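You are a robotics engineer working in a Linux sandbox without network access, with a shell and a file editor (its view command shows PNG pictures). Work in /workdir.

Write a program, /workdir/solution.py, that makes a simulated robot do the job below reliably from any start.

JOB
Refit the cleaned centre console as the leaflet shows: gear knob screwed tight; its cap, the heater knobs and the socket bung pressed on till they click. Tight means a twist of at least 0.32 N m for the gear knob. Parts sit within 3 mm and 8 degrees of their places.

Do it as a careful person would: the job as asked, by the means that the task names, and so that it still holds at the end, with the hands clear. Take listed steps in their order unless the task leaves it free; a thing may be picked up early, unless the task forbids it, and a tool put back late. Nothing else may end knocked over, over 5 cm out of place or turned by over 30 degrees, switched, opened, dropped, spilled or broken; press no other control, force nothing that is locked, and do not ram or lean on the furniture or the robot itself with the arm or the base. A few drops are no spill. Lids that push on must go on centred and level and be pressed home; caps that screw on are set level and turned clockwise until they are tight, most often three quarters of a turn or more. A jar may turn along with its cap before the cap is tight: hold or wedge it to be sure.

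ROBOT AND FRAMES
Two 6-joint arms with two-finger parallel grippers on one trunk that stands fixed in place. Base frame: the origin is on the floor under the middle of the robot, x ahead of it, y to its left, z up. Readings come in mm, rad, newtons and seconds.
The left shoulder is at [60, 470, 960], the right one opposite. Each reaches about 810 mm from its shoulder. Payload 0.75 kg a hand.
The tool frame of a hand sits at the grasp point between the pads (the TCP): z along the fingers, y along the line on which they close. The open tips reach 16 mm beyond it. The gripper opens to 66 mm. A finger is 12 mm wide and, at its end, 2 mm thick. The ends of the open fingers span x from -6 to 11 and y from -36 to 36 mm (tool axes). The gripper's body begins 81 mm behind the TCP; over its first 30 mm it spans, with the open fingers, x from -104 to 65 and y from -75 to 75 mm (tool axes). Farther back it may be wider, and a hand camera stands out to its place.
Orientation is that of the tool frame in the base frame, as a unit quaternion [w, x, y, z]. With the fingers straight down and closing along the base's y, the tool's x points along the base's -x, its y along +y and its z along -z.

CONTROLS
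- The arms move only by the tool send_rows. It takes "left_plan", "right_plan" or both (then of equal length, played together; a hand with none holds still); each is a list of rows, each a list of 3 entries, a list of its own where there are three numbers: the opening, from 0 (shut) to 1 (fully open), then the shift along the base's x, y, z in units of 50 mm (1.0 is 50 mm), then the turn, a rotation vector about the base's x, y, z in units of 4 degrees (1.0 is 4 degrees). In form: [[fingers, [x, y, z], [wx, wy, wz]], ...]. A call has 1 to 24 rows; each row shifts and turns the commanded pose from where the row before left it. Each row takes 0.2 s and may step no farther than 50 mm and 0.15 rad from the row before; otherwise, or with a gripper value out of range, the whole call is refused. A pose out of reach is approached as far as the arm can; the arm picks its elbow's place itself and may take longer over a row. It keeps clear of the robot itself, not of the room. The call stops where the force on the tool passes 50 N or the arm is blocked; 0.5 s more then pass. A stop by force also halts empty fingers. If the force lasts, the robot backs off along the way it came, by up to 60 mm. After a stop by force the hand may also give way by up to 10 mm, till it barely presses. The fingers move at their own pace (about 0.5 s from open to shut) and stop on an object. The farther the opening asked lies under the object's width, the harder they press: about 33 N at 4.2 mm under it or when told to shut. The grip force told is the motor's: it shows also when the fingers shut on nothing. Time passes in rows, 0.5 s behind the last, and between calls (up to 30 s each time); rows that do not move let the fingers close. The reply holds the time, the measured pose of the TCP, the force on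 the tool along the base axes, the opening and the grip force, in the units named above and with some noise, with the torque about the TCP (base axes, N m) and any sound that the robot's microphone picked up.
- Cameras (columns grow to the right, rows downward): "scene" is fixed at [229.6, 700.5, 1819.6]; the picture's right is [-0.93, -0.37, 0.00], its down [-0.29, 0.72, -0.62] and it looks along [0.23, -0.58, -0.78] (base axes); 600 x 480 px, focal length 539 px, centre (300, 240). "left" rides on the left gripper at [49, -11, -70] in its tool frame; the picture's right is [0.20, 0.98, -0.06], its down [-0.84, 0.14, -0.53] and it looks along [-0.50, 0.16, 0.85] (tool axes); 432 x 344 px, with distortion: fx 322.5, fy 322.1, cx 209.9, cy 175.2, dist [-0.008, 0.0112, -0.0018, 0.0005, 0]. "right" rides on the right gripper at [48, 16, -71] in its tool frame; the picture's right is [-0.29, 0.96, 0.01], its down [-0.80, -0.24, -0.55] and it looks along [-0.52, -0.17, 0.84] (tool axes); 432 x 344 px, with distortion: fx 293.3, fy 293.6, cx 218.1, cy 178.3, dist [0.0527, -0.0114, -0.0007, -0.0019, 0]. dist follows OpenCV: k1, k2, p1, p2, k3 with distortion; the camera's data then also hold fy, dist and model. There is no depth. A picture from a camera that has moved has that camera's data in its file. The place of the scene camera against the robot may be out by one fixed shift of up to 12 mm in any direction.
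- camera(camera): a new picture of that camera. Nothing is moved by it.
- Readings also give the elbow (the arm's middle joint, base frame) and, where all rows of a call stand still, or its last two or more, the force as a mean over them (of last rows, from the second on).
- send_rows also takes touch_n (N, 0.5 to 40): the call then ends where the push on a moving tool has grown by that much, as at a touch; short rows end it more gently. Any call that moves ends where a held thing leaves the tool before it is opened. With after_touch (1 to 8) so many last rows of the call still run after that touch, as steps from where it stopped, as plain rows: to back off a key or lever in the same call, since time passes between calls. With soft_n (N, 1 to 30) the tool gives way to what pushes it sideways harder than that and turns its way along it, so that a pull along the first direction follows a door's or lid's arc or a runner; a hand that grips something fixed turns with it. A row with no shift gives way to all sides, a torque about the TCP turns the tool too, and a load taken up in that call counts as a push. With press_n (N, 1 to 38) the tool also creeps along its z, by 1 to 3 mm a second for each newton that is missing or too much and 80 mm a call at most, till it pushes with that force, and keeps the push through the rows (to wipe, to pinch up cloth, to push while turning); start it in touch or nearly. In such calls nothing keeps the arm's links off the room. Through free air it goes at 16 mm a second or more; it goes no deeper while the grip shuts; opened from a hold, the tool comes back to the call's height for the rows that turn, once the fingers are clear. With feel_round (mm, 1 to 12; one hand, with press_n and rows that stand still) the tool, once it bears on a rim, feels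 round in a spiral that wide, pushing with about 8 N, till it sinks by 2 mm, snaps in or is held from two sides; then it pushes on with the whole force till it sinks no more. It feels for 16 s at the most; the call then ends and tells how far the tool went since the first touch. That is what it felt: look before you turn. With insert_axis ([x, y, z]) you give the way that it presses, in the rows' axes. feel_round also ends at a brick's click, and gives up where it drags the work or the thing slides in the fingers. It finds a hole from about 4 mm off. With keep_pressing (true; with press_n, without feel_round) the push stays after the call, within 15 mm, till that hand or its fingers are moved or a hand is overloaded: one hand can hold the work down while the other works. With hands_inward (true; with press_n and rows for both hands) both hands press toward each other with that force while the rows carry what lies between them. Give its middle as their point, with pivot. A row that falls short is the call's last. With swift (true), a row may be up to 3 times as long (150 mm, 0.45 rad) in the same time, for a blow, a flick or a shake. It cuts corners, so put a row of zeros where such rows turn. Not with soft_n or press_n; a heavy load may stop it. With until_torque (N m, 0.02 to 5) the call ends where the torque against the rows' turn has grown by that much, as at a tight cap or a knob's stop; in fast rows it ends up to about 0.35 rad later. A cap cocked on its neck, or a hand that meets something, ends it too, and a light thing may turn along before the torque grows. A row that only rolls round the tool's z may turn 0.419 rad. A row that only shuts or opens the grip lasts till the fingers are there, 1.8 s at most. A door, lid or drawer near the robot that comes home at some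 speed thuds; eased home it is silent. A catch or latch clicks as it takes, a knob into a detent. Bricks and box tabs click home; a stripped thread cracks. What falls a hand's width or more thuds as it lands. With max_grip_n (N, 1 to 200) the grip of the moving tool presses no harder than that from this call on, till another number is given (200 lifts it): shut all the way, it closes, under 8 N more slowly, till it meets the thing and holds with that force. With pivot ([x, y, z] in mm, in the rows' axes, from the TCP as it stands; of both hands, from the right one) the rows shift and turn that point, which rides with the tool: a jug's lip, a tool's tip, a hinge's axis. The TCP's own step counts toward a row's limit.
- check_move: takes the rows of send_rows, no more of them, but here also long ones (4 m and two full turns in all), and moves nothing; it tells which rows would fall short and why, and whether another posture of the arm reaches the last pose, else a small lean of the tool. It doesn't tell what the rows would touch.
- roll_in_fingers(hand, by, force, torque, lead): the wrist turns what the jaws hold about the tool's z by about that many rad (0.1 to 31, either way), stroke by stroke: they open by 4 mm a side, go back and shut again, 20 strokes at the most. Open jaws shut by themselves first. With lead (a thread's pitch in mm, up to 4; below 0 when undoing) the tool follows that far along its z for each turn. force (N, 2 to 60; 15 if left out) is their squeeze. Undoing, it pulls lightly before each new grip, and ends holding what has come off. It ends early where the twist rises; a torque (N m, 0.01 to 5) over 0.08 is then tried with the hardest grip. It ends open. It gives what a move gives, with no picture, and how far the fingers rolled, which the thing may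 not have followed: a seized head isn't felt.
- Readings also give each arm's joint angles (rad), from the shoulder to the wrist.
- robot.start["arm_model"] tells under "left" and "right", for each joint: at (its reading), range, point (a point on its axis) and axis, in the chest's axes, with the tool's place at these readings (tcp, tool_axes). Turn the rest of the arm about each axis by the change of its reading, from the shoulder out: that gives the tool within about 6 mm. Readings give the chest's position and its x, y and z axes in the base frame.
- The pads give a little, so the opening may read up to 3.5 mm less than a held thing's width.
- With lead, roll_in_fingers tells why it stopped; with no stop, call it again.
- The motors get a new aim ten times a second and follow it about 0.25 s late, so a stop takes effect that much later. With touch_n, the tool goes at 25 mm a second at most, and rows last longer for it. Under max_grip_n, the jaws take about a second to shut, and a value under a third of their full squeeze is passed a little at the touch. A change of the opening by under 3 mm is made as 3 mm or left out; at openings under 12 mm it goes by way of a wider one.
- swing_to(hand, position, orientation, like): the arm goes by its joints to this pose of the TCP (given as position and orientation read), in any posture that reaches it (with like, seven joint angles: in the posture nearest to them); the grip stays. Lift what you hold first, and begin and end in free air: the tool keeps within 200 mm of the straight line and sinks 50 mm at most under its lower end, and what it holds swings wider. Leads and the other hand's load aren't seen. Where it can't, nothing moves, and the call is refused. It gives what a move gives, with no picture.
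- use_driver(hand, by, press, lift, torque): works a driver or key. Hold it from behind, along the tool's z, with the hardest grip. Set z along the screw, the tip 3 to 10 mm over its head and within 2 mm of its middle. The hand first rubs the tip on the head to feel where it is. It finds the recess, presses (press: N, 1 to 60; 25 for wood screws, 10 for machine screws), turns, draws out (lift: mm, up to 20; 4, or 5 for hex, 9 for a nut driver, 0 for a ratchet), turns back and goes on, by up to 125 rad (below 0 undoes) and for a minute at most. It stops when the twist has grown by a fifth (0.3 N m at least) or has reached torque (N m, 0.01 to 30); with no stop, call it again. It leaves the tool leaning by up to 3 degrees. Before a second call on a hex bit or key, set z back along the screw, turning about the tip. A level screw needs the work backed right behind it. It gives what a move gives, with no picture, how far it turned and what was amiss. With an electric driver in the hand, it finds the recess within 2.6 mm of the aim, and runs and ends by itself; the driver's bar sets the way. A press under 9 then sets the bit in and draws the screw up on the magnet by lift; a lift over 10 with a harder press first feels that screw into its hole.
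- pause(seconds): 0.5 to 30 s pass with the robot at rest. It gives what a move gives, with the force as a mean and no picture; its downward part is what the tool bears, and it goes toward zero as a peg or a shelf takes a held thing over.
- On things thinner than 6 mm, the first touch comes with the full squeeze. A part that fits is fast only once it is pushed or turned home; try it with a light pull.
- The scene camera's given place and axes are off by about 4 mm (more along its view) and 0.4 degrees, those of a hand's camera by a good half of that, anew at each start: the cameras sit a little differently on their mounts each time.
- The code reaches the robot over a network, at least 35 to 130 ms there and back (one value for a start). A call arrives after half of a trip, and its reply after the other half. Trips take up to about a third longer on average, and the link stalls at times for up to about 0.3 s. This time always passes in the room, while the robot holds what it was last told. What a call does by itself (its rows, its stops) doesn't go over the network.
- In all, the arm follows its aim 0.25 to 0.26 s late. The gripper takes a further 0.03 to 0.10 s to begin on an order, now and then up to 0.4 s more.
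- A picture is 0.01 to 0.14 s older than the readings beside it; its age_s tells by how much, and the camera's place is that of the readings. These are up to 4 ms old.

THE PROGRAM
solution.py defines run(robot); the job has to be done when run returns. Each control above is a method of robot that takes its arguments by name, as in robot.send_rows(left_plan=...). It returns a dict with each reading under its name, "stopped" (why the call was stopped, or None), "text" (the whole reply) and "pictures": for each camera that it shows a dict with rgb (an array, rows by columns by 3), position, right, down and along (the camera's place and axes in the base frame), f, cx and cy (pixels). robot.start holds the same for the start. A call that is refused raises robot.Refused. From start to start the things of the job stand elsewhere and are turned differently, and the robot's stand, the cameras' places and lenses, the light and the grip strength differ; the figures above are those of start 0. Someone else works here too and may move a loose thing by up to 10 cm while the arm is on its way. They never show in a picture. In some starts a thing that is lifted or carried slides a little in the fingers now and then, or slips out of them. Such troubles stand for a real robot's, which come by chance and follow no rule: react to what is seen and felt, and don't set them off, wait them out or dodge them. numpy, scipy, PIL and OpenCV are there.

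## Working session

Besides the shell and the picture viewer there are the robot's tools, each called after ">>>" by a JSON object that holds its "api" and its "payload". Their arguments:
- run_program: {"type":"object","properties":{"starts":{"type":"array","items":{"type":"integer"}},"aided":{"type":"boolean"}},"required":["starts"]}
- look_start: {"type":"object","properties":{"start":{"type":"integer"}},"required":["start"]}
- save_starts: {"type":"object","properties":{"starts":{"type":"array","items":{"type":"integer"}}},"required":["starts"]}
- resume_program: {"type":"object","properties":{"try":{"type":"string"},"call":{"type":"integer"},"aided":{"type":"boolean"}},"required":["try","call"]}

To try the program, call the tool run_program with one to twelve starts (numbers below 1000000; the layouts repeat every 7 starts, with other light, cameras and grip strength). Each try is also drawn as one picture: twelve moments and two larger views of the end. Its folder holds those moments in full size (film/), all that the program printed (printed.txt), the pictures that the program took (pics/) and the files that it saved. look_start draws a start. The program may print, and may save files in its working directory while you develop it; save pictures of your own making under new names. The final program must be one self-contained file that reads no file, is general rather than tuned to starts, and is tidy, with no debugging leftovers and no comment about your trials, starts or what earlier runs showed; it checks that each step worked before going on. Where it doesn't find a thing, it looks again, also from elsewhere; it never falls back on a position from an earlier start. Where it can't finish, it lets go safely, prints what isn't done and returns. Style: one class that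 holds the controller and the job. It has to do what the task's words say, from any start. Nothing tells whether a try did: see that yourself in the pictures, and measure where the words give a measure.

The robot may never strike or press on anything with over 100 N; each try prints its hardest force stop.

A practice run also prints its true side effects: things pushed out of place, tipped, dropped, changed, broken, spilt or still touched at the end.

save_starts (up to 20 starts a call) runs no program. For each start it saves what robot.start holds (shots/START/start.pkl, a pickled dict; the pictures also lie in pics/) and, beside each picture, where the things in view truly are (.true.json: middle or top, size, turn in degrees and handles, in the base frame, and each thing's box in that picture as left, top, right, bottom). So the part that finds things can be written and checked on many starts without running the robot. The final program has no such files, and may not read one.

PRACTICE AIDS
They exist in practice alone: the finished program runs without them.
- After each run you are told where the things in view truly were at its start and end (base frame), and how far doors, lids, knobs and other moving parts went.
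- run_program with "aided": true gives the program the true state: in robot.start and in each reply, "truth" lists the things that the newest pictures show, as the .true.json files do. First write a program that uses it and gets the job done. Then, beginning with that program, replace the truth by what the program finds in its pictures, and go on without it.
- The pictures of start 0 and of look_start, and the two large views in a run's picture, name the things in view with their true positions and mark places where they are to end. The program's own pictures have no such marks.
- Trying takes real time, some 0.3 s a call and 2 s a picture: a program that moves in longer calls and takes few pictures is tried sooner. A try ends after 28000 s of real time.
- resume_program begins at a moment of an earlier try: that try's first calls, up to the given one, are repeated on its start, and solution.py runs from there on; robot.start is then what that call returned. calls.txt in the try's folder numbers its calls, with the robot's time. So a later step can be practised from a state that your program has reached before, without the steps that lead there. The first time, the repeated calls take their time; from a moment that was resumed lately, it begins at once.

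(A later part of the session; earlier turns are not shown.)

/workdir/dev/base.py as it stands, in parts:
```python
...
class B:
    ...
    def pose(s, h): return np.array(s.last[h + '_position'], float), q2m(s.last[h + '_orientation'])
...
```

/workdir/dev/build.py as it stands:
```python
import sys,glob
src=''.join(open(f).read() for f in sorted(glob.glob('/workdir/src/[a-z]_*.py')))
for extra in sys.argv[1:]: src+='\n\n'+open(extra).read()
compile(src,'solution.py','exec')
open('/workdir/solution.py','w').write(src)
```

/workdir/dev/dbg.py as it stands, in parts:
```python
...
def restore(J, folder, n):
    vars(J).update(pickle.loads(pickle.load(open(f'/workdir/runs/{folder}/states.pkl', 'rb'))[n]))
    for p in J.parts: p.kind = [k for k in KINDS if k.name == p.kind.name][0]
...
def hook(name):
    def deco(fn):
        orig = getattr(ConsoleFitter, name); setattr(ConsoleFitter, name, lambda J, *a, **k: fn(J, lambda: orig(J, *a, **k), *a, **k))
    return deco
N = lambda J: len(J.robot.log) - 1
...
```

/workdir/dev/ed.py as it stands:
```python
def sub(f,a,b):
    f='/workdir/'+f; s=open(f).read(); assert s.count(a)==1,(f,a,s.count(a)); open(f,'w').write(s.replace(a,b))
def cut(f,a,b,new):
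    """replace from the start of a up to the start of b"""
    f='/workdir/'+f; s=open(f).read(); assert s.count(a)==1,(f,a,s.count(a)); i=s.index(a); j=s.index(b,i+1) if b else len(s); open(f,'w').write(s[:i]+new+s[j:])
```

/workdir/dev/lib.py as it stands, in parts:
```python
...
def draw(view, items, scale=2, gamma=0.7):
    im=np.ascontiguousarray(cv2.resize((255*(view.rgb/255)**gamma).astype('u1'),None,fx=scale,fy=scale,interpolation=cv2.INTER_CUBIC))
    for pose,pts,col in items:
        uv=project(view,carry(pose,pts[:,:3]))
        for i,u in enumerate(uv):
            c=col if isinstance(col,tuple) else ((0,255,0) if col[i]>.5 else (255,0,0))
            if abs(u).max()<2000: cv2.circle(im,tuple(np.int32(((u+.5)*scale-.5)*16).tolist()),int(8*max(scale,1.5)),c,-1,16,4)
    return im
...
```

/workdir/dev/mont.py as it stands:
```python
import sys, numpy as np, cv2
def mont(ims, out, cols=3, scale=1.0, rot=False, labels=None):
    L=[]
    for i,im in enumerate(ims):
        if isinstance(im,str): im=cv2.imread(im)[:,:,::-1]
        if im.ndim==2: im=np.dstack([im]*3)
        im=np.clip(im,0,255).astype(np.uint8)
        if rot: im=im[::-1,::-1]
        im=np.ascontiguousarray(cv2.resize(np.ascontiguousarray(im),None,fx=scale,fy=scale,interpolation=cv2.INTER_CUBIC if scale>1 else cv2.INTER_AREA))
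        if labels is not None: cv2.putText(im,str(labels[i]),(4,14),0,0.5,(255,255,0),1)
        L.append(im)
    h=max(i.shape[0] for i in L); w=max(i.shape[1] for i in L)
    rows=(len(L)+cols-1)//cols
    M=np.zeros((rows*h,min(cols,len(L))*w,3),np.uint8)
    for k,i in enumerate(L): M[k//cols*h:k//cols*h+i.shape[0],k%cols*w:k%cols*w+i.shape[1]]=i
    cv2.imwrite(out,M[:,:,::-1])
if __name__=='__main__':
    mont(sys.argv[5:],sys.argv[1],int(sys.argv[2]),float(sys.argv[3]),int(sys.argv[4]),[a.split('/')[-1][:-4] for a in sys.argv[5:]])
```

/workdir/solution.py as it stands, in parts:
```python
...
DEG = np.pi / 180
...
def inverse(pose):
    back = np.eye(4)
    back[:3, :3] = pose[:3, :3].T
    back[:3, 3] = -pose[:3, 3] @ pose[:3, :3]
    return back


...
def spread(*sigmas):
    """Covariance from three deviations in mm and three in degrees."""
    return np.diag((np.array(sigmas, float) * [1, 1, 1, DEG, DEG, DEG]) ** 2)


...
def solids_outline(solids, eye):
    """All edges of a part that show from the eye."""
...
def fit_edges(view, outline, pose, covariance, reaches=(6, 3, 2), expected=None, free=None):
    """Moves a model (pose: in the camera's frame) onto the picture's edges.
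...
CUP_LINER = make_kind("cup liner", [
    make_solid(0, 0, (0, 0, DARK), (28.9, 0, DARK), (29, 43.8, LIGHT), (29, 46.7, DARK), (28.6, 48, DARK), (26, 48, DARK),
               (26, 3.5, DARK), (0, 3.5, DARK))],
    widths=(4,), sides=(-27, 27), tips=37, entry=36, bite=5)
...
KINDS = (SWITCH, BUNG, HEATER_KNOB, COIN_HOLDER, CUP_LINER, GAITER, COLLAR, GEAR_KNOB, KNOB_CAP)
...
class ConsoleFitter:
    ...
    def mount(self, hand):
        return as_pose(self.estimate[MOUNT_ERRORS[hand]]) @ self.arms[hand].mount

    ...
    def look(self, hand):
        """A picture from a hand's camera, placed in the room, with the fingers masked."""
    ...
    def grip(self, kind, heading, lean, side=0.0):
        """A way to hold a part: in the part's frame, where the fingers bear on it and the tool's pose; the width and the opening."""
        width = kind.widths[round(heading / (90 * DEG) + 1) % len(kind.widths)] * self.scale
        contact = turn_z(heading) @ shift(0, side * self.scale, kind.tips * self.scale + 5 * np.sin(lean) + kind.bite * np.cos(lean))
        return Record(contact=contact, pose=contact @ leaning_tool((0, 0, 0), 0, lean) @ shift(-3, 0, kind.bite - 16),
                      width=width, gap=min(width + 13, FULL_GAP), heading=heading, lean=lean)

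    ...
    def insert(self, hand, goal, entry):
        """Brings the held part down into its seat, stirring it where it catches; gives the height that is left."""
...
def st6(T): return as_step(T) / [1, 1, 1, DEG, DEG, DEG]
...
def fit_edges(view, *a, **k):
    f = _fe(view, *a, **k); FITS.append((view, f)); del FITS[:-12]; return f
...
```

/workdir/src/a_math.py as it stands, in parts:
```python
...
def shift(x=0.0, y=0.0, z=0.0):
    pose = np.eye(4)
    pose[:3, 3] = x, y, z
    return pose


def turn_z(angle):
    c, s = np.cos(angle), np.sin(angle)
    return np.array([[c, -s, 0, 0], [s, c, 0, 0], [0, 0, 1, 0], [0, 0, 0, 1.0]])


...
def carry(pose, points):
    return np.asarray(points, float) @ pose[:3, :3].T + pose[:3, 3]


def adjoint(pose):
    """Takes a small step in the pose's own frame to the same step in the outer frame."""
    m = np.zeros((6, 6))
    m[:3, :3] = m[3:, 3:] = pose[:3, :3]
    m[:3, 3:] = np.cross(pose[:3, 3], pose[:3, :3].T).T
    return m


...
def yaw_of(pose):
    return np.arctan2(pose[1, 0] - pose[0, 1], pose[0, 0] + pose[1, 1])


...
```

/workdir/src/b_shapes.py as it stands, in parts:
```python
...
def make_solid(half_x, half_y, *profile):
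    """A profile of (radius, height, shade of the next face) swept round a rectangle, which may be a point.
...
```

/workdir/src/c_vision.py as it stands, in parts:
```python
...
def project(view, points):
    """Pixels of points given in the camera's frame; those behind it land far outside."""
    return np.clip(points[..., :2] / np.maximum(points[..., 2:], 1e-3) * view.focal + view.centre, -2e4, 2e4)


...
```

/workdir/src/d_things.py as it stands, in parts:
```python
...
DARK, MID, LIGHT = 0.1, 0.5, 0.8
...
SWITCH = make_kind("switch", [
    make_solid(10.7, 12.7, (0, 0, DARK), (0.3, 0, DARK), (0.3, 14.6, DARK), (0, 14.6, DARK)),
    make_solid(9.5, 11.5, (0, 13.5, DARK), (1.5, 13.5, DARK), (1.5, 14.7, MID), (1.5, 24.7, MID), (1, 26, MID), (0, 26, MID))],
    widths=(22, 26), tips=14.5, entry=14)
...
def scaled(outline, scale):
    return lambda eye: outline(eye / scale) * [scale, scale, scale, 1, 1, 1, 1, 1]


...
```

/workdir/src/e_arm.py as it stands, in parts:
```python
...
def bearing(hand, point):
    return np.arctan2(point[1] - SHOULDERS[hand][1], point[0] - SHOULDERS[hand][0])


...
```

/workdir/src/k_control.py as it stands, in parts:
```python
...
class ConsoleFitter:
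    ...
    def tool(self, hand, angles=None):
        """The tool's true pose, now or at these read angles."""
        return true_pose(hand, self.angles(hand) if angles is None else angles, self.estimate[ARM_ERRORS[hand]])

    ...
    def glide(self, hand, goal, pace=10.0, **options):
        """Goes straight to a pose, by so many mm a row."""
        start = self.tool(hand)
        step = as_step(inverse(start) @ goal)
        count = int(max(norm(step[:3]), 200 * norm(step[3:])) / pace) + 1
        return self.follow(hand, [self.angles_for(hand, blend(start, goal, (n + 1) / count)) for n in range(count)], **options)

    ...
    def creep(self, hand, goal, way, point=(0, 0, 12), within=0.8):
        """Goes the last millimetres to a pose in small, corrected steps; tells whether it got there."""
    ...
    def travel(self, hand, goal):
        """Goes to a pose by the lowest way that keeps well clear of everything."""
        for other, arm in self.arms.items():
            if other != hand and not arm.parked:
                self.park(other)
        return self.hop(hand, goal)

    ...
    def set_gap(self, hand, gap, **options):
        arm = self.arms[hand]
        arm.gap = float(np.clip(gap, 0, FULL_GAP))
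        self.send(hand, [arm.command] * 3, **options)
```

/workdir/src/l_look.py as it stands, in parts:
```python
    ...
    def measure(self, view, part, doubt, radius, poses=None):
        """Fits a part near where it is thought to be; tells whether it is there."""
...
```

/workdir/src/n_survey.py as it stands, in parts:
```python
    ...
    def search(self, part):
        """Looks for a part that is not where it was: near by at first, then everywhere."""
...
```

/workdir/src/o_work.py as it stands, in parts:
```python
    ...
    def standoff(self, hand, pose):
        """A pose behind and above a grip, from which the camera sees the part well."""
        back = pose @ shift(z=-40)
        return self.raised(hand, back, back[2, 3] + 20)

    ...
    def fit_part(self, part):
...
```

View /workdir/tmp/m.png

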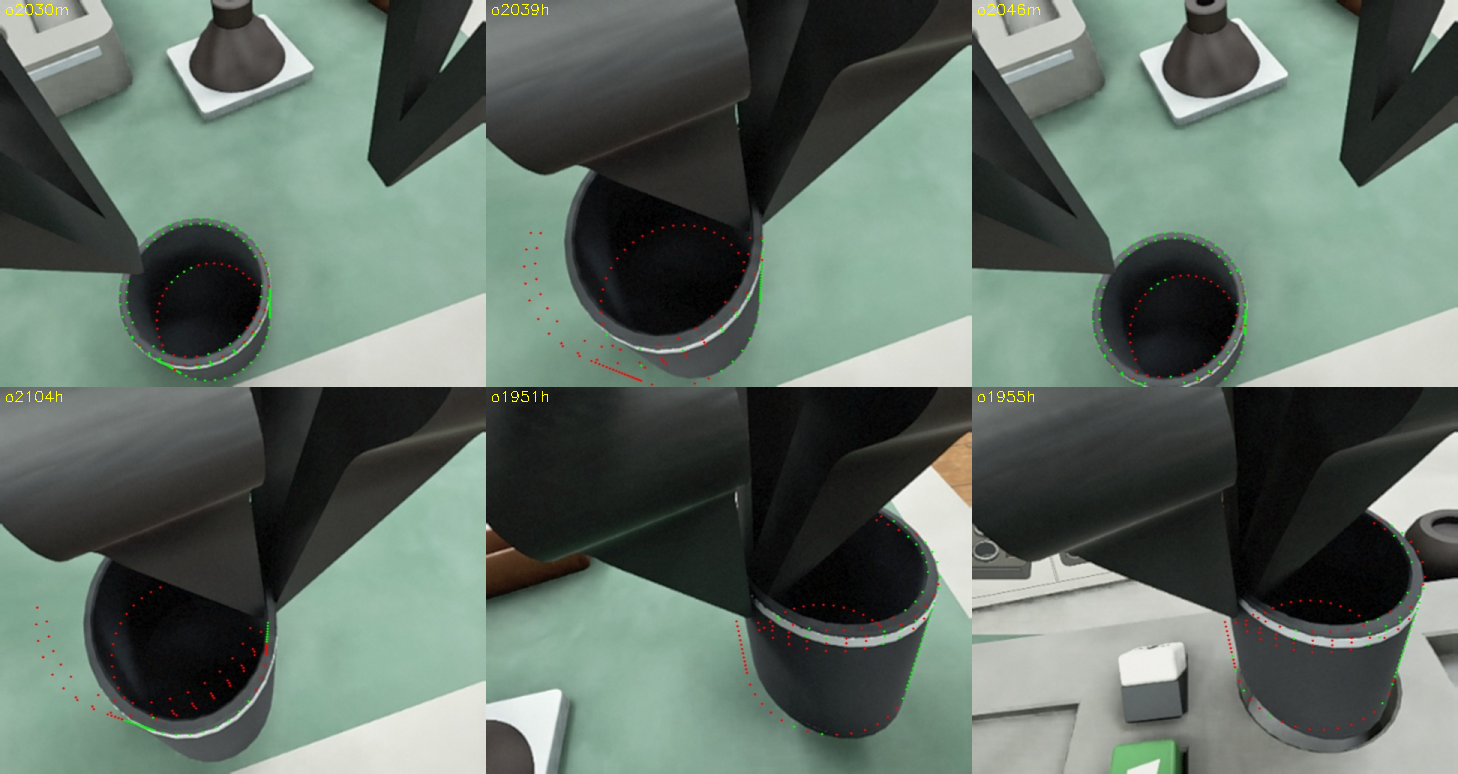

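```bash
cd /workdir && cat > dev/rep.py <<'E'
"""helpers to go through a recorded try offline"""
import sys,pickle,time,glob
sys.path[:0]=['/workdir','/workdir/dev']
from solution import *
import solution as S
from mont import mont
from lib import draw, gn
class Replay:
    def __init__(s,folder):
        s.folder=folder; s.log=pickle.load(open(f'/workdir/runs/{folder}/log.pkl','rb')); s.states=pickle.load(open(f'/workdir/runs/{folder}/states.pkl','rb'))
        s.trace=open(f'/workdir/runs/{folder}/trace.txt').read().split('\n')
    def at(s,n,after=False):
        """the controller as kept last before (or first after) call n, with the readings of call n"""
        J=object.__new__(ConsoleFitter); ks=sorted(s.states)
        k=min([k for k in ks if k>=n] or ks[-1:]) if after else max([k for k in ks if k<=n] or ks[:1])
        vars(J).update(pickle.loads(s.states[k]))
        for p in J.parts: p.kind=[k for k in KINDS if k.name==p.kind.name][0]
        for _,_,r in s.log[max(0,n-8):n+1]: J.readings.update(r)
        J.robot=Record(log=s.log[:n+1],camera=lambda camera: s.log[n][2]); return J
    def view(s,n,after=False):
        J=s.at(n,after); return J,J.look(s.log[n][1]['camera'])
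E
cat > tmp/a.py <<'E'
import sys; sys.path.insert(0,'/workdir/dev')
from rep import *
R=Replay('018_start1')
for i in (2030,2039): print([t for t in R.log[i][2]['truth'] if t['name']=='cup liner'])
ims=[]
for n,lean,side in ((2039,0,1),(2104,0,1),(1951,16,-1),(1955,16,-1)):
    J,v=R.view(n); best=None
    for side in (27,-27):
        g=J.grip(CUP_LINER,0,lean*DEG,side); exp=inverse(J.mount('right'))@inverse(g.pose)
        for sx,sy,sz in itertools.product((0.97,1,1.03,1.06,1.1),(0.7,0.75,0.8,0.85,0.9),(1,1.05,1.1)):
            sc=np.array([sx,sy,sz])*J.scale; off=np.array([0,side*(1-sy)*J.scale,(1-sz)*40])
            def outline(eye):
                e=solids_outline(CUP_LINER.solids,(eye-off)/sc); e=e[(e[:,2]>5)|(np.hypot(e[:,0],e[:,1])>27)]; e[:,:3]=e[:,:3]*sc+off; e[:,3:6]*=sc; return e
            f=fit_edges(v,outline,exp,spread(2,2,2,1,2,2),(10,6,3,2))
            if best is None or f.support>best[0].support: best=(f,sx,sy,sz,side,exp)
    f=best[0]; print(n,best[1:5],'%.2f'%f.support,st6(inverse(best[5])@f.pose)); ims.append(draw(v,[(f.pose,f.edges,f.on_edge)],1.5))
mont(ims,'tmp/m.png',2,0.8,True)
E
python tmp/a.py
```

```text
[{'name': 'cup liner', 'centre': [373.0, -375.0, 754.0], 'size': [57.0, 57.0, 47.0], 'yaw': -84.0, 'tilt': 0, 'foot_top_z': [730.0, 778.0]}, {'name': 'cup liner', 'centre': [622.0, -203.0, 789.0], 'size': [57.0, 57.0, 47.0], 'yaw': 49.0, 'tilt': 30, 'foot_top_z': [748.0, 830.0]}]
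[{'name': 'cup liner', 'centre': [376.0, -375.0, 778.0], 'size': [57.0, 57.0, 47.0], 'yaw': -84.0, 'tilt': 1, 'foot_top_z': [754.0, 802.0]}, {'name': 'cup liner', 'centre': [622.0, -203.0, 789.0], 'size': [57.0, 57.0, 47.0], 'yaw': 49.0, 'tilt': 30, 'foot_top_z': [748.0, 830.0]}]
2039 (1.06, 0.85, 1.05, -27) 0.70 [ 1.57  0.06 -0.62  0.54 -0.1  -0.02]
2104 (0.97, 0.8, 1.05, -27) 0.76 [-0.09  0.5  -2.25  0.64 -0.57 -0.81]
1951 (1.03, 0.8, 1, 27) 0.84 [ 2.43 -1.13 -1.52 -0.3  -0.03  0.48]
1955 (1.03, 0.8, 1, 27) 0.74 [ 2.31 -0.72 -1.54  0.07 -0.13 -0.37]
```

View /workdir/tmp/m.png

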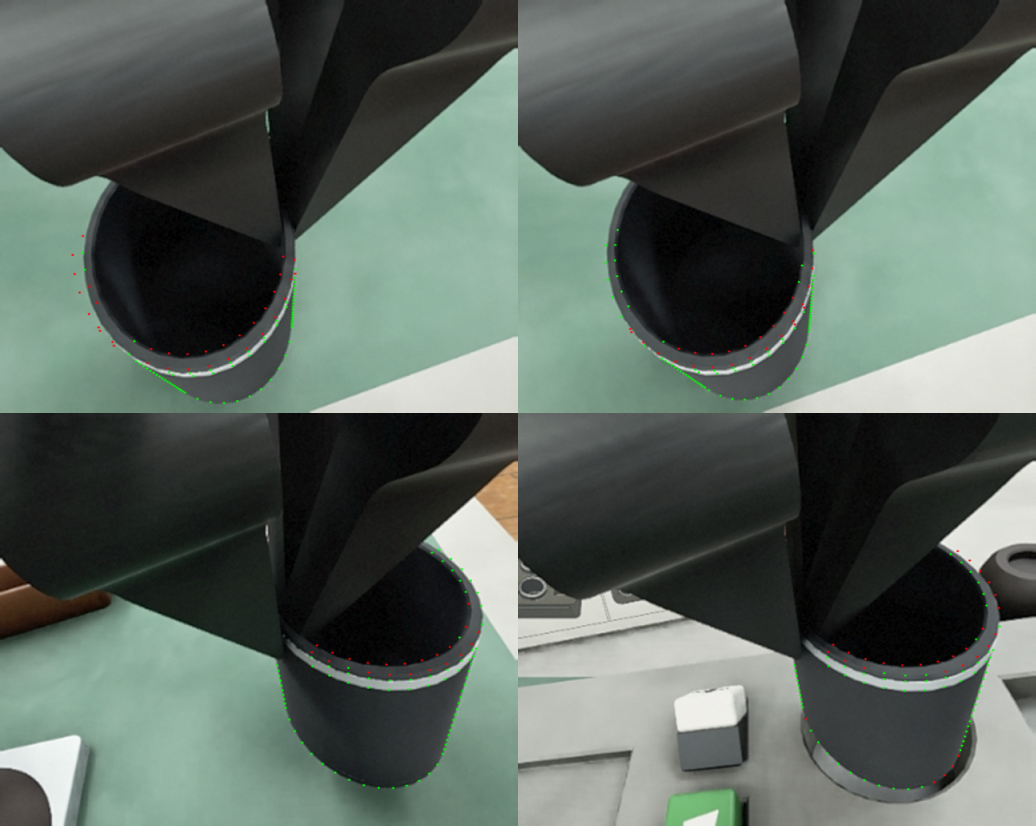

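```bash
cd /workdir && cat > dev/x6.py <<'E'
def main(J, robot):
    restore(J, '018_start1', 86)
    part = J.parts[10]; h = 'right'; arm = J.arms[h]
    for side, gap, force, inside in ((-27, 0, 2, 0), (-27, 0, 5, 0), (-27, 3, 200, 0), (-27, 2, 200, 0), (0, 0, 1.5, 0), (0, 0, 3, 0), (0, 53, 200, 0), (0, 55, 200, 1)):
        grip = J.grip(part.kind, bearing(h, part.pose[:3, 3]) - yaw_of(part.pose), 0, side)
        arm.gap = 66; J.travel(h, J.standoff(h, part.pose @ grip.pose))
        if not J.measure(J.look(h), part, spread(8, 8, 1, .4, .4, 6), 60):
            part.lost = True; J.search(part); J.travel(h, J.standoff(h, part.pose @ grip.pose)); J.measure(J.look(h), part, spread(8, 8, 1, .4, .4, 6), 60)
        opened = 20 if side else 30 if inside else 66
        arm.gap, goal = opened, part.pose @ grip.pose
        J.glide(h, goal @ shift(z=-25)); J.creep(h, goal, goal[:3, 2])
        J.set_gap(h, gap, max_grip_n=force); J.set_gap(h, gap); J.set_gap(h, gap)
        J.glide(h, shift(z=25) @ J.tool(h)); J.look(h)
        print(side, gap, force, inside, 'call', N(J), 'gap', J.gap(h), 'F', J.readings[h + '_grip_force'], [(t['centre'], t['tilt']) for t in J.readings['truth'] if t['name'] == 'cup liner'])
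        J.glide(h, goal); J.set_gap(h, opened, max_grip_n=200); J.glide(h, goal @ shift(z=-40))
E
python dev/build.py dev/dbg.py dev/x6.py; sed -n 84,90p runs/018_start1/calls.txt | cut -c1-150
```

```text
84 181.2 s camera
85 183.6 s send_rows
86 183.7 s camera
87 210.7 s send_rows
88 210.8 s camera
89 215.5 s send_rows
90 215.6 s camera
```

>>> {"api": "resume_program", "payload": {"try": "018_start1", "call": 86, "aided": true}}

```text
start 1: the program ran to its end; ended at 337 s after 135 calls; force stops 0; side effects: none; picture: runs/019_start1/film.png
truly, at the start (base frame, mm): centre console middle [504.0, -127.0, 789.0], turned -76.0 degrees; red switch middle [351.0, 226.0, 743.0], turned -100.0 degrees; blue switch middle [277.0, 12.0, 743.0], turned -88.0 degrees; yellow switch middle [360.0, 342.0, 743.0], turned -91.0 degrees; orange switch middle [253.0, 59.0, 743.0], turned -126.0 degrees; green switch middle [316.0, 84.0, 743.0], turned -124.0 degrees; white switch middle [307.0, 281.0, 743.0], turned -97.0 degrees; cup liner middle [373.0, -375.0, 754.0], turned -84.0 degrees; cup liner middle [423.0, -473.0, 754.0], turned -51.0 degrees; coin holder middle [608.0, -531.0, 744.0], turned -64.0 degrees; gear gaiter middle [548.0, -406.0, 757.0], turned -70.0 degrees; gaiter collar middle [599.0, 325.0, 735.0], turned -51.0 degrees; gear knob middle [723.0, -258.0, 753.0], turned -103.0 degrees; knob cap middle [722.0, -393.0, 738.0], turned -93.0 degrees; heater knob middle [429.0, 133.0, 740.0], turned -87.0 degrees; heater knob middle [446.0, 207.0, 740.0], turned -114.0 degrees
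truly, at the end (base frame, mm): centre console middle [504.0, -127.0, 789.0], turned -76.0 degrees; red switch middle [351.0, 226.0, 743.0], turned -100.0 degrees; blue switch middle [277.0, 12.0, 743.0], turned -88.0 degrees; yellow switch middle [360.0, 342.0, 743.0], turned -91.0 degrees; white switch middle [307.0, 281.0, 743.0], turned -97.0 degrees; cup liner middle [348.0, -320.0, 754.0], turned -81.0 degrees; cup liner middle [423.0, -473.0, 754.0], turned -51.0 degrees; coin holder middle [608.0, -531.0, 744.0], turned -64.0 degrees; gear gaiter middle [548.0, -406.0, 757.0], turned -70.0 degrees; gaiter collar middle [599.0, 325.0, 735.0], turned -51.0 degrees; gear knob middle [723.0, -258.0, 753.0], turned -103.0 degrees; knob cap middle [722.0, -393.0, 738.0], turned -93.0 degrees; heater knob middle [429.0, 133.0, 740.0], turned -87.0 degrees; heater knob middle [446.0, 207.0, 740.0], turned -114.0 degrees; socket bung middle [510.0, 122.0, 745.0], turned -72.0 degrees
-27 0 2 0 call 15 gap 0.0 F 18.3 [([348.0, -319.0, 754.0], 0), ([423.0, -473.0, 754.0], 0)]
-27 0 5 0 call 35 gap 2.6 F 7.4 [([348.0, -319.0, 779.0], 0), ([423.0, -473.0, 754.0], 0)]
-27 3 200 0 call 51 gap 3.2 F 1.9 [([349.0, -317.0, 779.0], 0), ([423.0, -473.0, 754.0], 0)]
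-27 2 200 0 call 68 gap 2.9 F 4.6 [([348.0, -318.0, 780.0], 0), ([423.0, -473.0, 754.0], 0)]
0 0 1.5 0 call 84 gap 50.9 F 3.8 [([350.0, -319.0, 780.0], 0), ([423.0, -473.0, 754.0], 0)]
0 0 3 0 call 100 gap 51.8 F 3.2 [([346.0, -319.0, 782.0], 0), ([423.0, -473.0, 754.0], 0)]
0 53 200 0 call 116 gap 53.4 F 1.6 [([352.0, -316.0, 786.0], 1), ([423.0, -473.0, 754.0], 0)]
0 55 200 1 call 132 gap 37.8 F 0.0 [([350.0, -317.0, 780.0], 0), ([423.0, -473.0, 754.0], 0)]
real 99s
```

```bash
cd /workdir && cp runs/018_start1/states.pkl runs/019_start1/ && cat > tmp/a.py <<'E'
import sys; sys.path.insert(0,'/workdir/dev')
from rep import *
R=Replay('019_start1')
ims=[]
for n,side in ((35,-27),(51,-27),(68,-27),(84,0),(116,0),(132,0)):
    J,v=R.view(n); best=None
    g=J.grip(CUP_LINER,0,0,side); exp=inverse(J.mount('right'))@inverse(g.pose)
    for sx,sy in itertools.product((0.99,1,1.01,1.02,1.035),np.arange(.84,1.03,.015)):
        sc=np.array([sx,sy,1])*J.scale; off=np.array([0,side*(1-sy)*J.scale,0])
        def outline(eye):
            e=solids_outline(CUP_LINER.solids,(eye-off)/sc); e=e[(e[:,2]>5)|(np.hypot(e[:,0],e[:,1])>27)]; e[:,:3]=e[:,:3]*sc+off; e[:,3:6]*=sc; return e
        f=fit_edges(v,outline,exp,spread(2,2,1,1,2,2),(10,6,3,2))
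        if best is None or f.support>best[0].support: best=(f,sx,sy,side,exp)
    f=best[0]; print(n,np.round(best[1:4],3)*100,'%.2f'%f.support,st6(inverse(best[4])@f.pose)); ims.append(draw(v,[(f.pose,f.edges,f.on_edge)],1.5))
mont(ims,'tmp/m.png',3,0.7,True)
E
python tmp/a.py
```

```text
35 [   99.     85.5 -2700. ] 0.77 [ 0.09  0.45 -0.02  0.36 -0.27 -0.37]
51 [   99.     94.5 -2700. ] 0.78 [-0.42 -0.15 -0.1  -0.38  0.41 -0.15]
68 [  102.    90. -2700.] 0.77 [ 0.88 -0.3  -0.66  0.3   0.08  0.01]
84 [99. 90.  0.] 0.79 [ 1.42 -0.02  0.03  0.   -0.53  0.49]
116 [99.  94.5  0. ] 0.75 [-0.54 -0.43 -0.44 -0.4   0.47  0.22]
132 [ 99.  100.5   0. ] 0.77 [-0.16  0.15 -0.51  0.07  0.17 -0.06]
```

View /workdir/tmp/m.png

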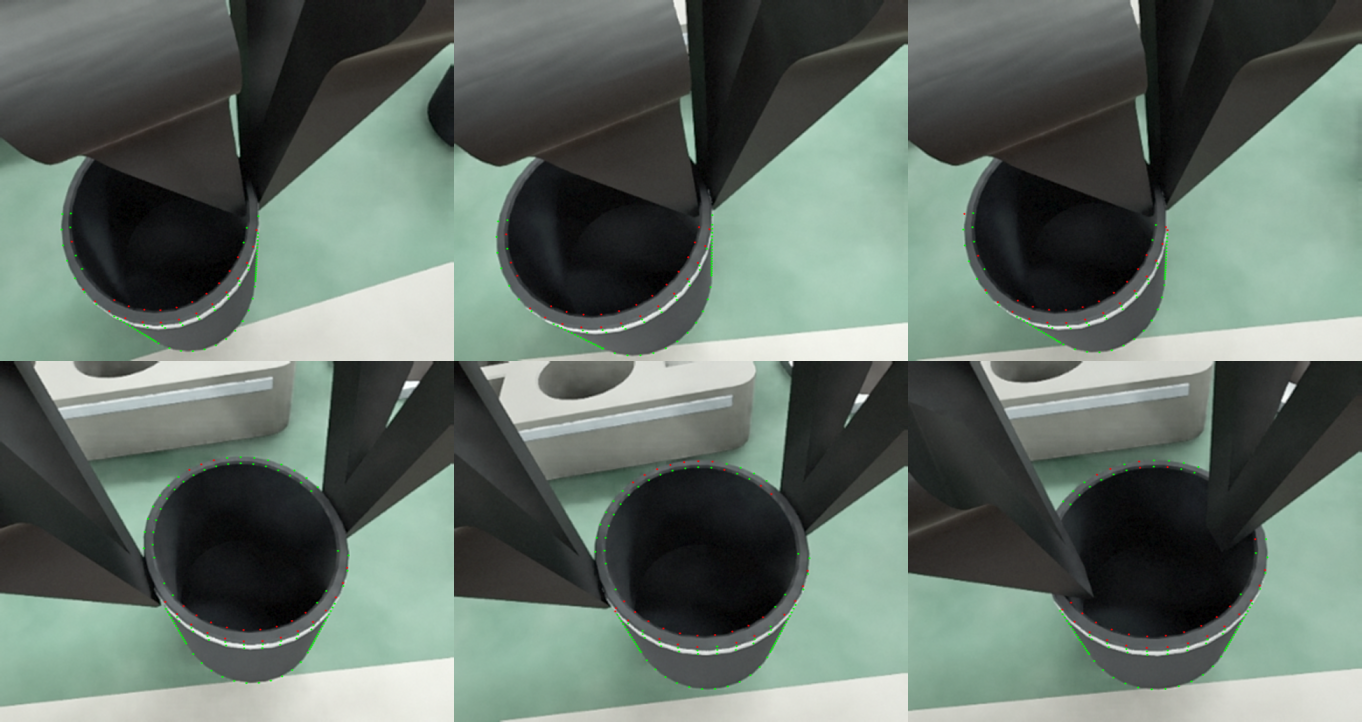

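```bash
cd /workdir && cat > tmp/a.py <<'E'
import sys; sys.path.insert(0,'/workdir/dev')
from rep import *
R=Replay('018_start1')
print([ (t['size'],t['foot_top_z']) for t in R.log[709][2]['truth'] if 'switch' in t['name']])
ims=[]
for n in (124,159,294,333,689,365):
    J,v=R.view(n); c=project(v,carry(inverse(J.mount(v.hand)),[3,0,16])).astype(int)
    ims.append(255*(v.rgb[max(c[1]-80,0):c[1]+70,c[0]-75:c[0]+75]/255)**.7)
mont(ims,'tmp/m.png',3,3,True)
E
python tmp/a.py; grep -h -A12 '"name": "red switch"' shots/{0,6,2}/pics/000_scene.true.json | tr -d ' \n' | cut -c1-600
```

```text
[([22.0, 26.0, 26.0], [730.0, 756.0]), ([22.0, 26.0, 26.0], [761.0, 787.0]), ([22.0, 26.0, 26.0], [761.0, 787.0]), ([22.0, 26.0, 26.0], [761.0, 787.0]), ([22.0, 26.0, 26.0], [761.0, 787.0]), ([22.0, 26.0, 26.0], [760.0, 797.0])]
{"time_s":0.0,"things":[{"name":"centreconsole","centre":[547.0,-69.0,805.0],"size":[432.0,173.0,127.0],"yaw":-80.0,"tilt":0,"foot_top_z":[741.0,869.0],"box":[245,174,349,330]},{"name":"redswitch","centre":[545.0,271.0,755.0],"size":[24.0,28.0,28.0],"yaw":-105.0,"tilt":0,"foot_top_z":[741.0,769.0],"box":[235,355,253,375]},{"name":"blueswitch","centre":[446.0,196.0,755.0],"size":[24.0,28.0,28.0],"yaw":-82.0,"tilt":0,"foot_top_z":[741.0,769.0],"box":[292,342,307,359]},{"name":"yellowswitch","centre":[451.0,373.0,755.0],"size":[24.0,28.0,28.0],"yaw":-102.0,"tilt":0,"foot_top_z":[741.0,769.0],"box
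```

View /workdir/tmp/m.png

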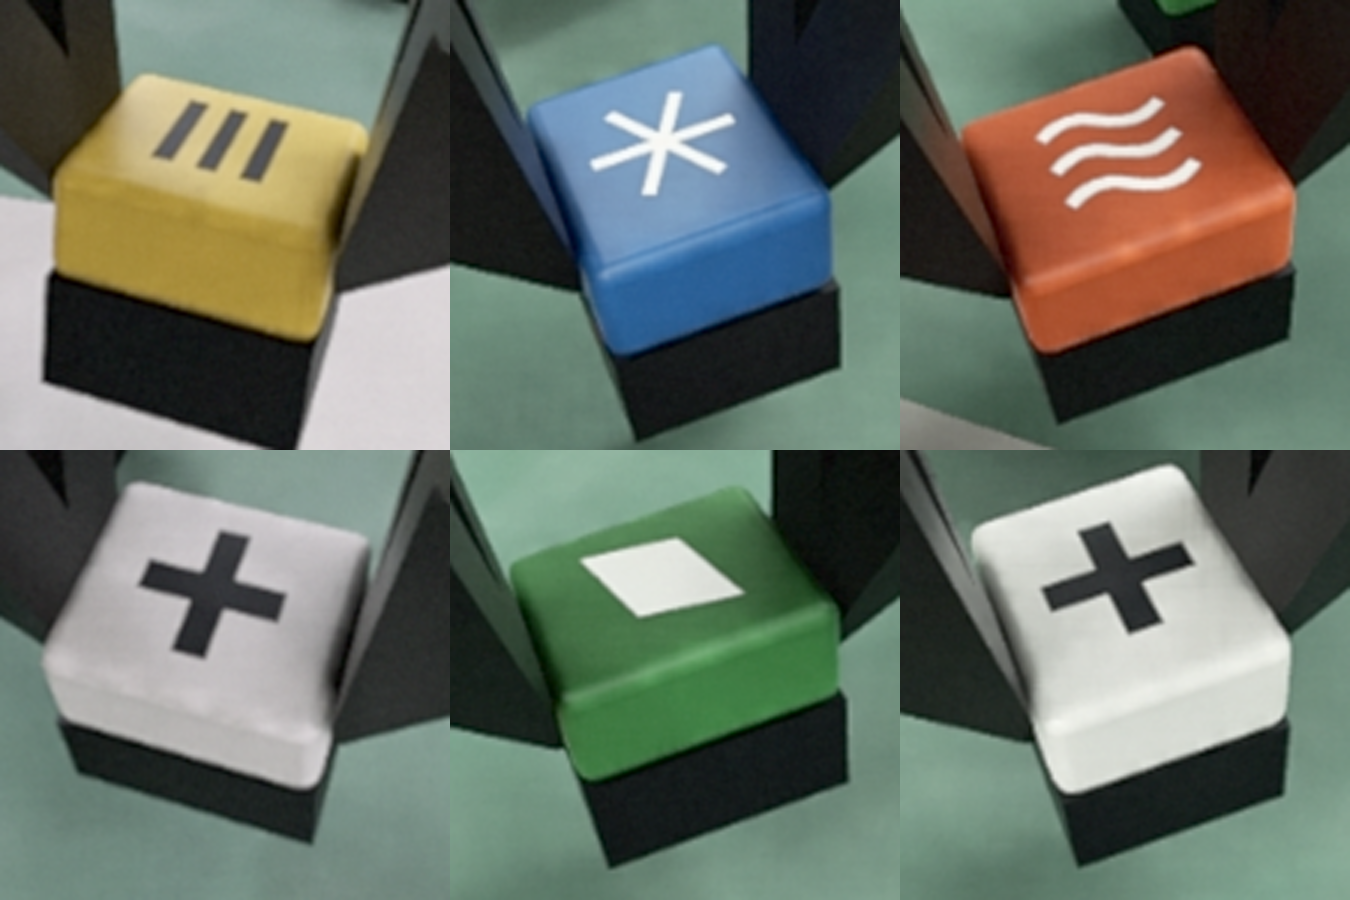

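```bash
cd /workdir && cat >> dev/rep.py <<'E'
class Player:
    def __init__(s,log,n): s.all=log; s.log=log[:n+1]
    def __getattr__(s,name):
        def call(**kw):
            e=s.all[len(s.log)]; assert e[0]==name,(len(s.log),e[0],name); s.log.append(e); return e[2]
        return call
E
cat > tmp/cap.py <<'E'
import sys,copy,os; sys.path.insert(0,'/workdir/dev')
from rep import *
os.chdir('/tmp')
R=Replay('018_start1'); OUT=[]
class Stop(Exception): pass
def snap(J,tag,extra): OUT.append((tag,N(J),pickle.dumps(({k:v for k,v in vars(J).items() if k!='robot'},extra))))
@hook('measure')
def _(J,go,view,part,*a,**k): snap(J,'m',(view,part)); return go()
@hook('check_hold')
def _(J,go,h): snap(J,'h',(h,R.log[N(J)+1][2])); return go()
@hook('inspect')
def _(J,go,h,part,place): snap(J,'i',(h,part,place,R.log[N(J)+1][2])); raise Stop
for l in R.trace:
    if l.startswith('PART'):
        w=l.split(); n=int(w[-3]); name=' '.join(w[1:-3])
        if name in('orange switch','cup liner','gear knob'): continue
        J=R.at(n); J.robot=Player(R.log,n); part=[p for p in J.parts if p.name==name and not p.fitted][0]
        try: J.fit_part(part)
        except Stop: pass
        except AssertionError as e: print(name,e)
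pickle.dump(OUT,open('/workdir/tmp/cap.pkl','wb')); print([(t,n) for t,n,_ in OUT])
E
python dev/build.py dev/dbg.py; python tmp/cap.py
```

```text
[('m', 88), ('m', 92), ('h', 101), ('m', 109), ('m', 113), ('h', 123), ('h', 126), ('i', 142), ('m', 148), ('h', 158), ('h', 161), ('i', 175), ('m', 286), ('h', 293), ('h', 296), ('i', 314), ('m', 319), ('h', 332), ('h', 335), ('m', 354), ('h', 364), ('h', 367), ('i', 380), ('m', 675), ('h', 688), ('h', 691), ('i', 708), ('m', 1375), ('h', 1384), ('h', 1387), ('i', 1417), ('m', 1420), ('h', 1435), ('h', 1438), ('i', 1462), ('m', 1465), ('h', 1473), ('h', 1476), ('i', 1499), ('m', 2192), ('h', 2200), ('h', 2203), ('i', 2219), ('m', 2222), ('h', 2232), ('h', 2235), ('i', 2257), ('m', 2261), ('h', 2276), ('h', 2280), ('i', 2299), ('m', 2304), ('h', 2313), ('h', 2316), ('i', 2340)]
```

```bash
cd /workdir && cat > tmp/sw.py <<'E'
import sys; sys.path.insert(0,'/workdir/dev')
from rep import *
def cases(f='/workdir/tmp/cap.pkl'):
    out=[]
    for tag,n,b in pickle.load(open(f,'rb')):
        d,e=pickle.loads(b); J=object.__new__(ConsoleFitter); vars(J).update(d)
        for p in J.parts: p.kind=[k for k in KINDS if k.name==p.kind.name][0]
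        J.robot=Record(log=[(0,0,e[-1] if tag!='m' else {})]*(n+1),camera=lambda camera,e=e:e[-1])
        out.append((tag,n,J,e))
    return out
if __name__=='__main__':
    C=[]
    for tag,n,J,e in cases():
        if tag=='m' and e[1].kind is SWITCH and n not in(88,109):
            v,p=e; J.measure(v,p,spread(8,8,1,.4,.4,6),40); C.append((n,v,inverse(v.pose)@shift(*p.pose[:2,3],J.table)@turn_z(yaw_of(p.pose)),spread(8,8,1,.4,.4,6),J.scale))
        if tag=='h' and J.arms[e[0]].part.kind is SWITCH and n in(123,158,293,332,364,688):
            a=J.arms[e[0]]; turn=adjoint(inverse(a.hold)@inverse(a.grip.pose)@a.grip.contact)
            C.append((n,J.look(e[0]),inverse(J.mount(e[0]))@a.hold,turn@spread(1,.5,1,.5,.8,.6)@turn.T,J.scale))
    def solids(p):
        bx,by,hb,cx,cy,z0,z1,r=p; q=r*(1-.7071)
        return [make_solid(bx-.3,by-.3,(0,0,DARK),(.3,0,DARK),(.3,hb,DARK),(0,hb,DARK)),
                make_solid(cx-r,cy-r,(0,z0-1,DARK),(r,z0-1,DARK),(r,z0,MID),(r,z1-r,MID),(r-q,z1-q,MID),(0.1,z1,MID),(0,z1,MID))]
    def run_(p,show=False):
        so=solids(p); tot=0; ims=[]
        for n,v,exp,cov,k in C:
            f=fit_edges(v,scaled(lambda eye:solids_outline(so,eye),k),exp,cov,(6,3,2))
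            s=np.average(f.on_edge*np.exp(-.5*(f.miss/.8)**2),weights=f.edges[:,7]); tot+=s-0.004*f.strain**2
            if show: print(n,'%.2f'%f.support,st6(inverse(exp)@f.pose)); c=project(v,carry(f.pose,[0,0,13])).astype(int)*2; ims.append(np.pad(draw(v,[(f.pose,f.edges,f.on_edge)],2),((160,160),(160,160),(0,0)))[c[1]:c[1]+320,c[0]:c[0]+320])
        if show: mont(ims,'tmp/m.png',5,.9,True)
        return tot/len(C)
    p=np.array([11,13,14,10.8,12.8,14.7,25.5,2.]); b=run_(p)
    for step in (.5,.5,.25,.25,.12):
        for i in range(len(p)):
            for s in (step,-step):
                while True:
                    q=p.copy(); q[i]+=s; v=run_(q)
                    if v>b: p,b=q,v
                    else: break
        print(p,b)
    run_(p,True)
E
time python tmp/sw.py
```

```text
[10.5 13.  14.  11.3 13.3 14.7 25.   1.5] 0.6500316376546939
[11.  13.  14.5 11.3 13.3 14.7 24.5  1.5] 0.6684879222313154
[11.   13.   14.25 11.3  13.55 14.7  24.5   1.5 ] 0.6769411959425524
[11.   13.   14.25 11.3  13.55 14.7  24.5   1.5 ] 0.6769411959425524
[11.12 13.   14.37 11.42 13.55 14.82 24.5   1.5 ] 0.687266467391701
92 0.91 [ 1.21 -0.21  0.25 -0.01 -0.01 -0.13]
113 0.84 [ 0.66 -0.3   0.18  0.01 -0.02  2.38]
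123 0.62 [ 0.53 -0.03  0.36 -0.05 -0.06  0.14]
148 0.68 [-0.16  0.62 -0.5  -0.05 -0.05 -1.02]
158 0.86 [ 0.34  0.49  0.09  0.18 -0.11  0.03]
286 0.80 [-0.72 -0.12 -0.2   0.01 -0.01  0.99]
293 0.87 [-0.82  0.22  0.07  0.12  0.24  0.16]
319 0.68 [0.63 0.14 0.19 0.02 0.02 0.05]
332 0.78 [ 0.64  0.11  0.4  -0.01 -0.25  0.11]
354 0.72 [-0.05  0.15  0.07 -0.05  0.01  0.14]
364 0.77 [ 0.31  0.17  0.96 -0.15 -0.04  0.01]
675 0.83 [-0.88  0.17 -0.19 -0.01  0.02  0.11]
688 0.92 [-0.67  0.35  0.31  0.16  0.4   0.08]
real	0m10.065s
user	0m9.808s
sys	0m0.267s
```

View /workdir/tmp/m.png

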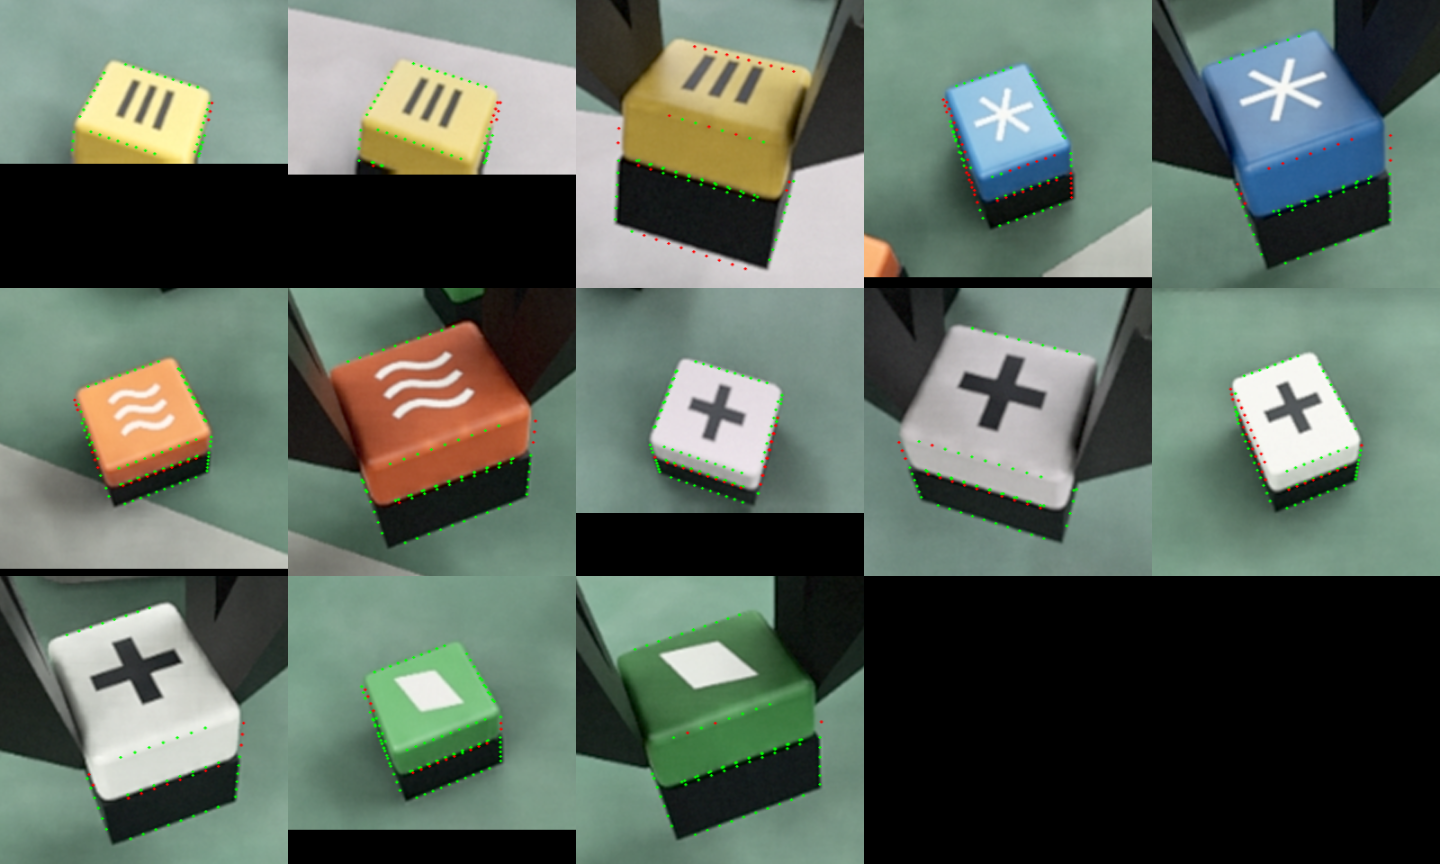

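```bash
cd /workdir && python - <<'E'
import sys; sys.path.insert(0,'dev')
from ed import *
cut('tmp/sw.py','    def solids(p):','    def run_','''    def solids(p):
        bx,by,hb,cx,cy,z0,z1,r=p; A=np.array([0,30,60,90])*DEG
        return [make_solid(bx-.3,by-.3,(0,0,DARK),(.3,0,DARK),(.3,hb,DARK),(0,hb+.5,DARK)),
                make_solid(cx-r,cy-r,*[(r*np.sin(a),z0+r-r*np.cos(a),MID) for a in A],*[(r*np.cos(a)+.05*(a>1.5),z1-r+r*np.sin(a),MID) for a in A],(0,z1,MID))]
''')
sub('tmp/sw.py','[11,13,14,10.8,12.8,14.7,25.5,2.]); b=run_(p)','[11,13,14,11,13,14,26,2.]); b=run_(p); print(b)')
E
python tmp/sw.py
```

```text
0.7304214395884182
[10.5 13.  14.5 11.  13.  13.5 26.   2. ] 0.776651366231603
[10.5 13.  15.  11.  13.  13.5 26.   2. ] 0.7769089047050938
[10.5  13.25 15.   11.   13.   13.5  26.    2.  ] 0.7804942515344103
[10.75 13.25 14.5  11.   13.   13.5  26.    2.  ] 0.7985543471376635
[10.75 13.25 14.5  11.   13.   13.5  26.    2.12] 0.7995076655270515
92 0.96 [ 0.56  0.08  0.22 -0.02 -0.   -0.7 ]
113 0.98 [-0.03  0.07  0.2  -0.01 -0.01  0.95]
123 0.91 [ 0.96  0.18  0.18  0.02 -0.14  0.13]
148 0.74 [-0.08 -0.2  -0.08 -0.01 -0.01  0.59]
158 0.80 [ 0.07 -0.16 -0.15 -0.26 -0.04  0.06]
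286 0.88 [-0.25  0.15  0.06  0.    0.05  0.61]
293 0.94 [-0.7   0.2  -0.36  0.08  0.47  0.07]
319 0.84 [ 0.15  0.27  0.45 -0.   -0.03 -0.09]
332 0.96 [ 0.32  0.22  0.33  0.03 -0.38  0.02]
354 0.89 [-0.17 -0.52  0.76  0.01  0.06 -0.1 ]
364 0.78 [ 0.07 -0.48  1.03 -0.04  0.09  0.  ]
675 0.95 [-0.39  0.43 -0.08 -0.01  0.06  0.66]
688 0.94 [-0.86  0.44 -0.55  0.17  0.36  0.02]
```

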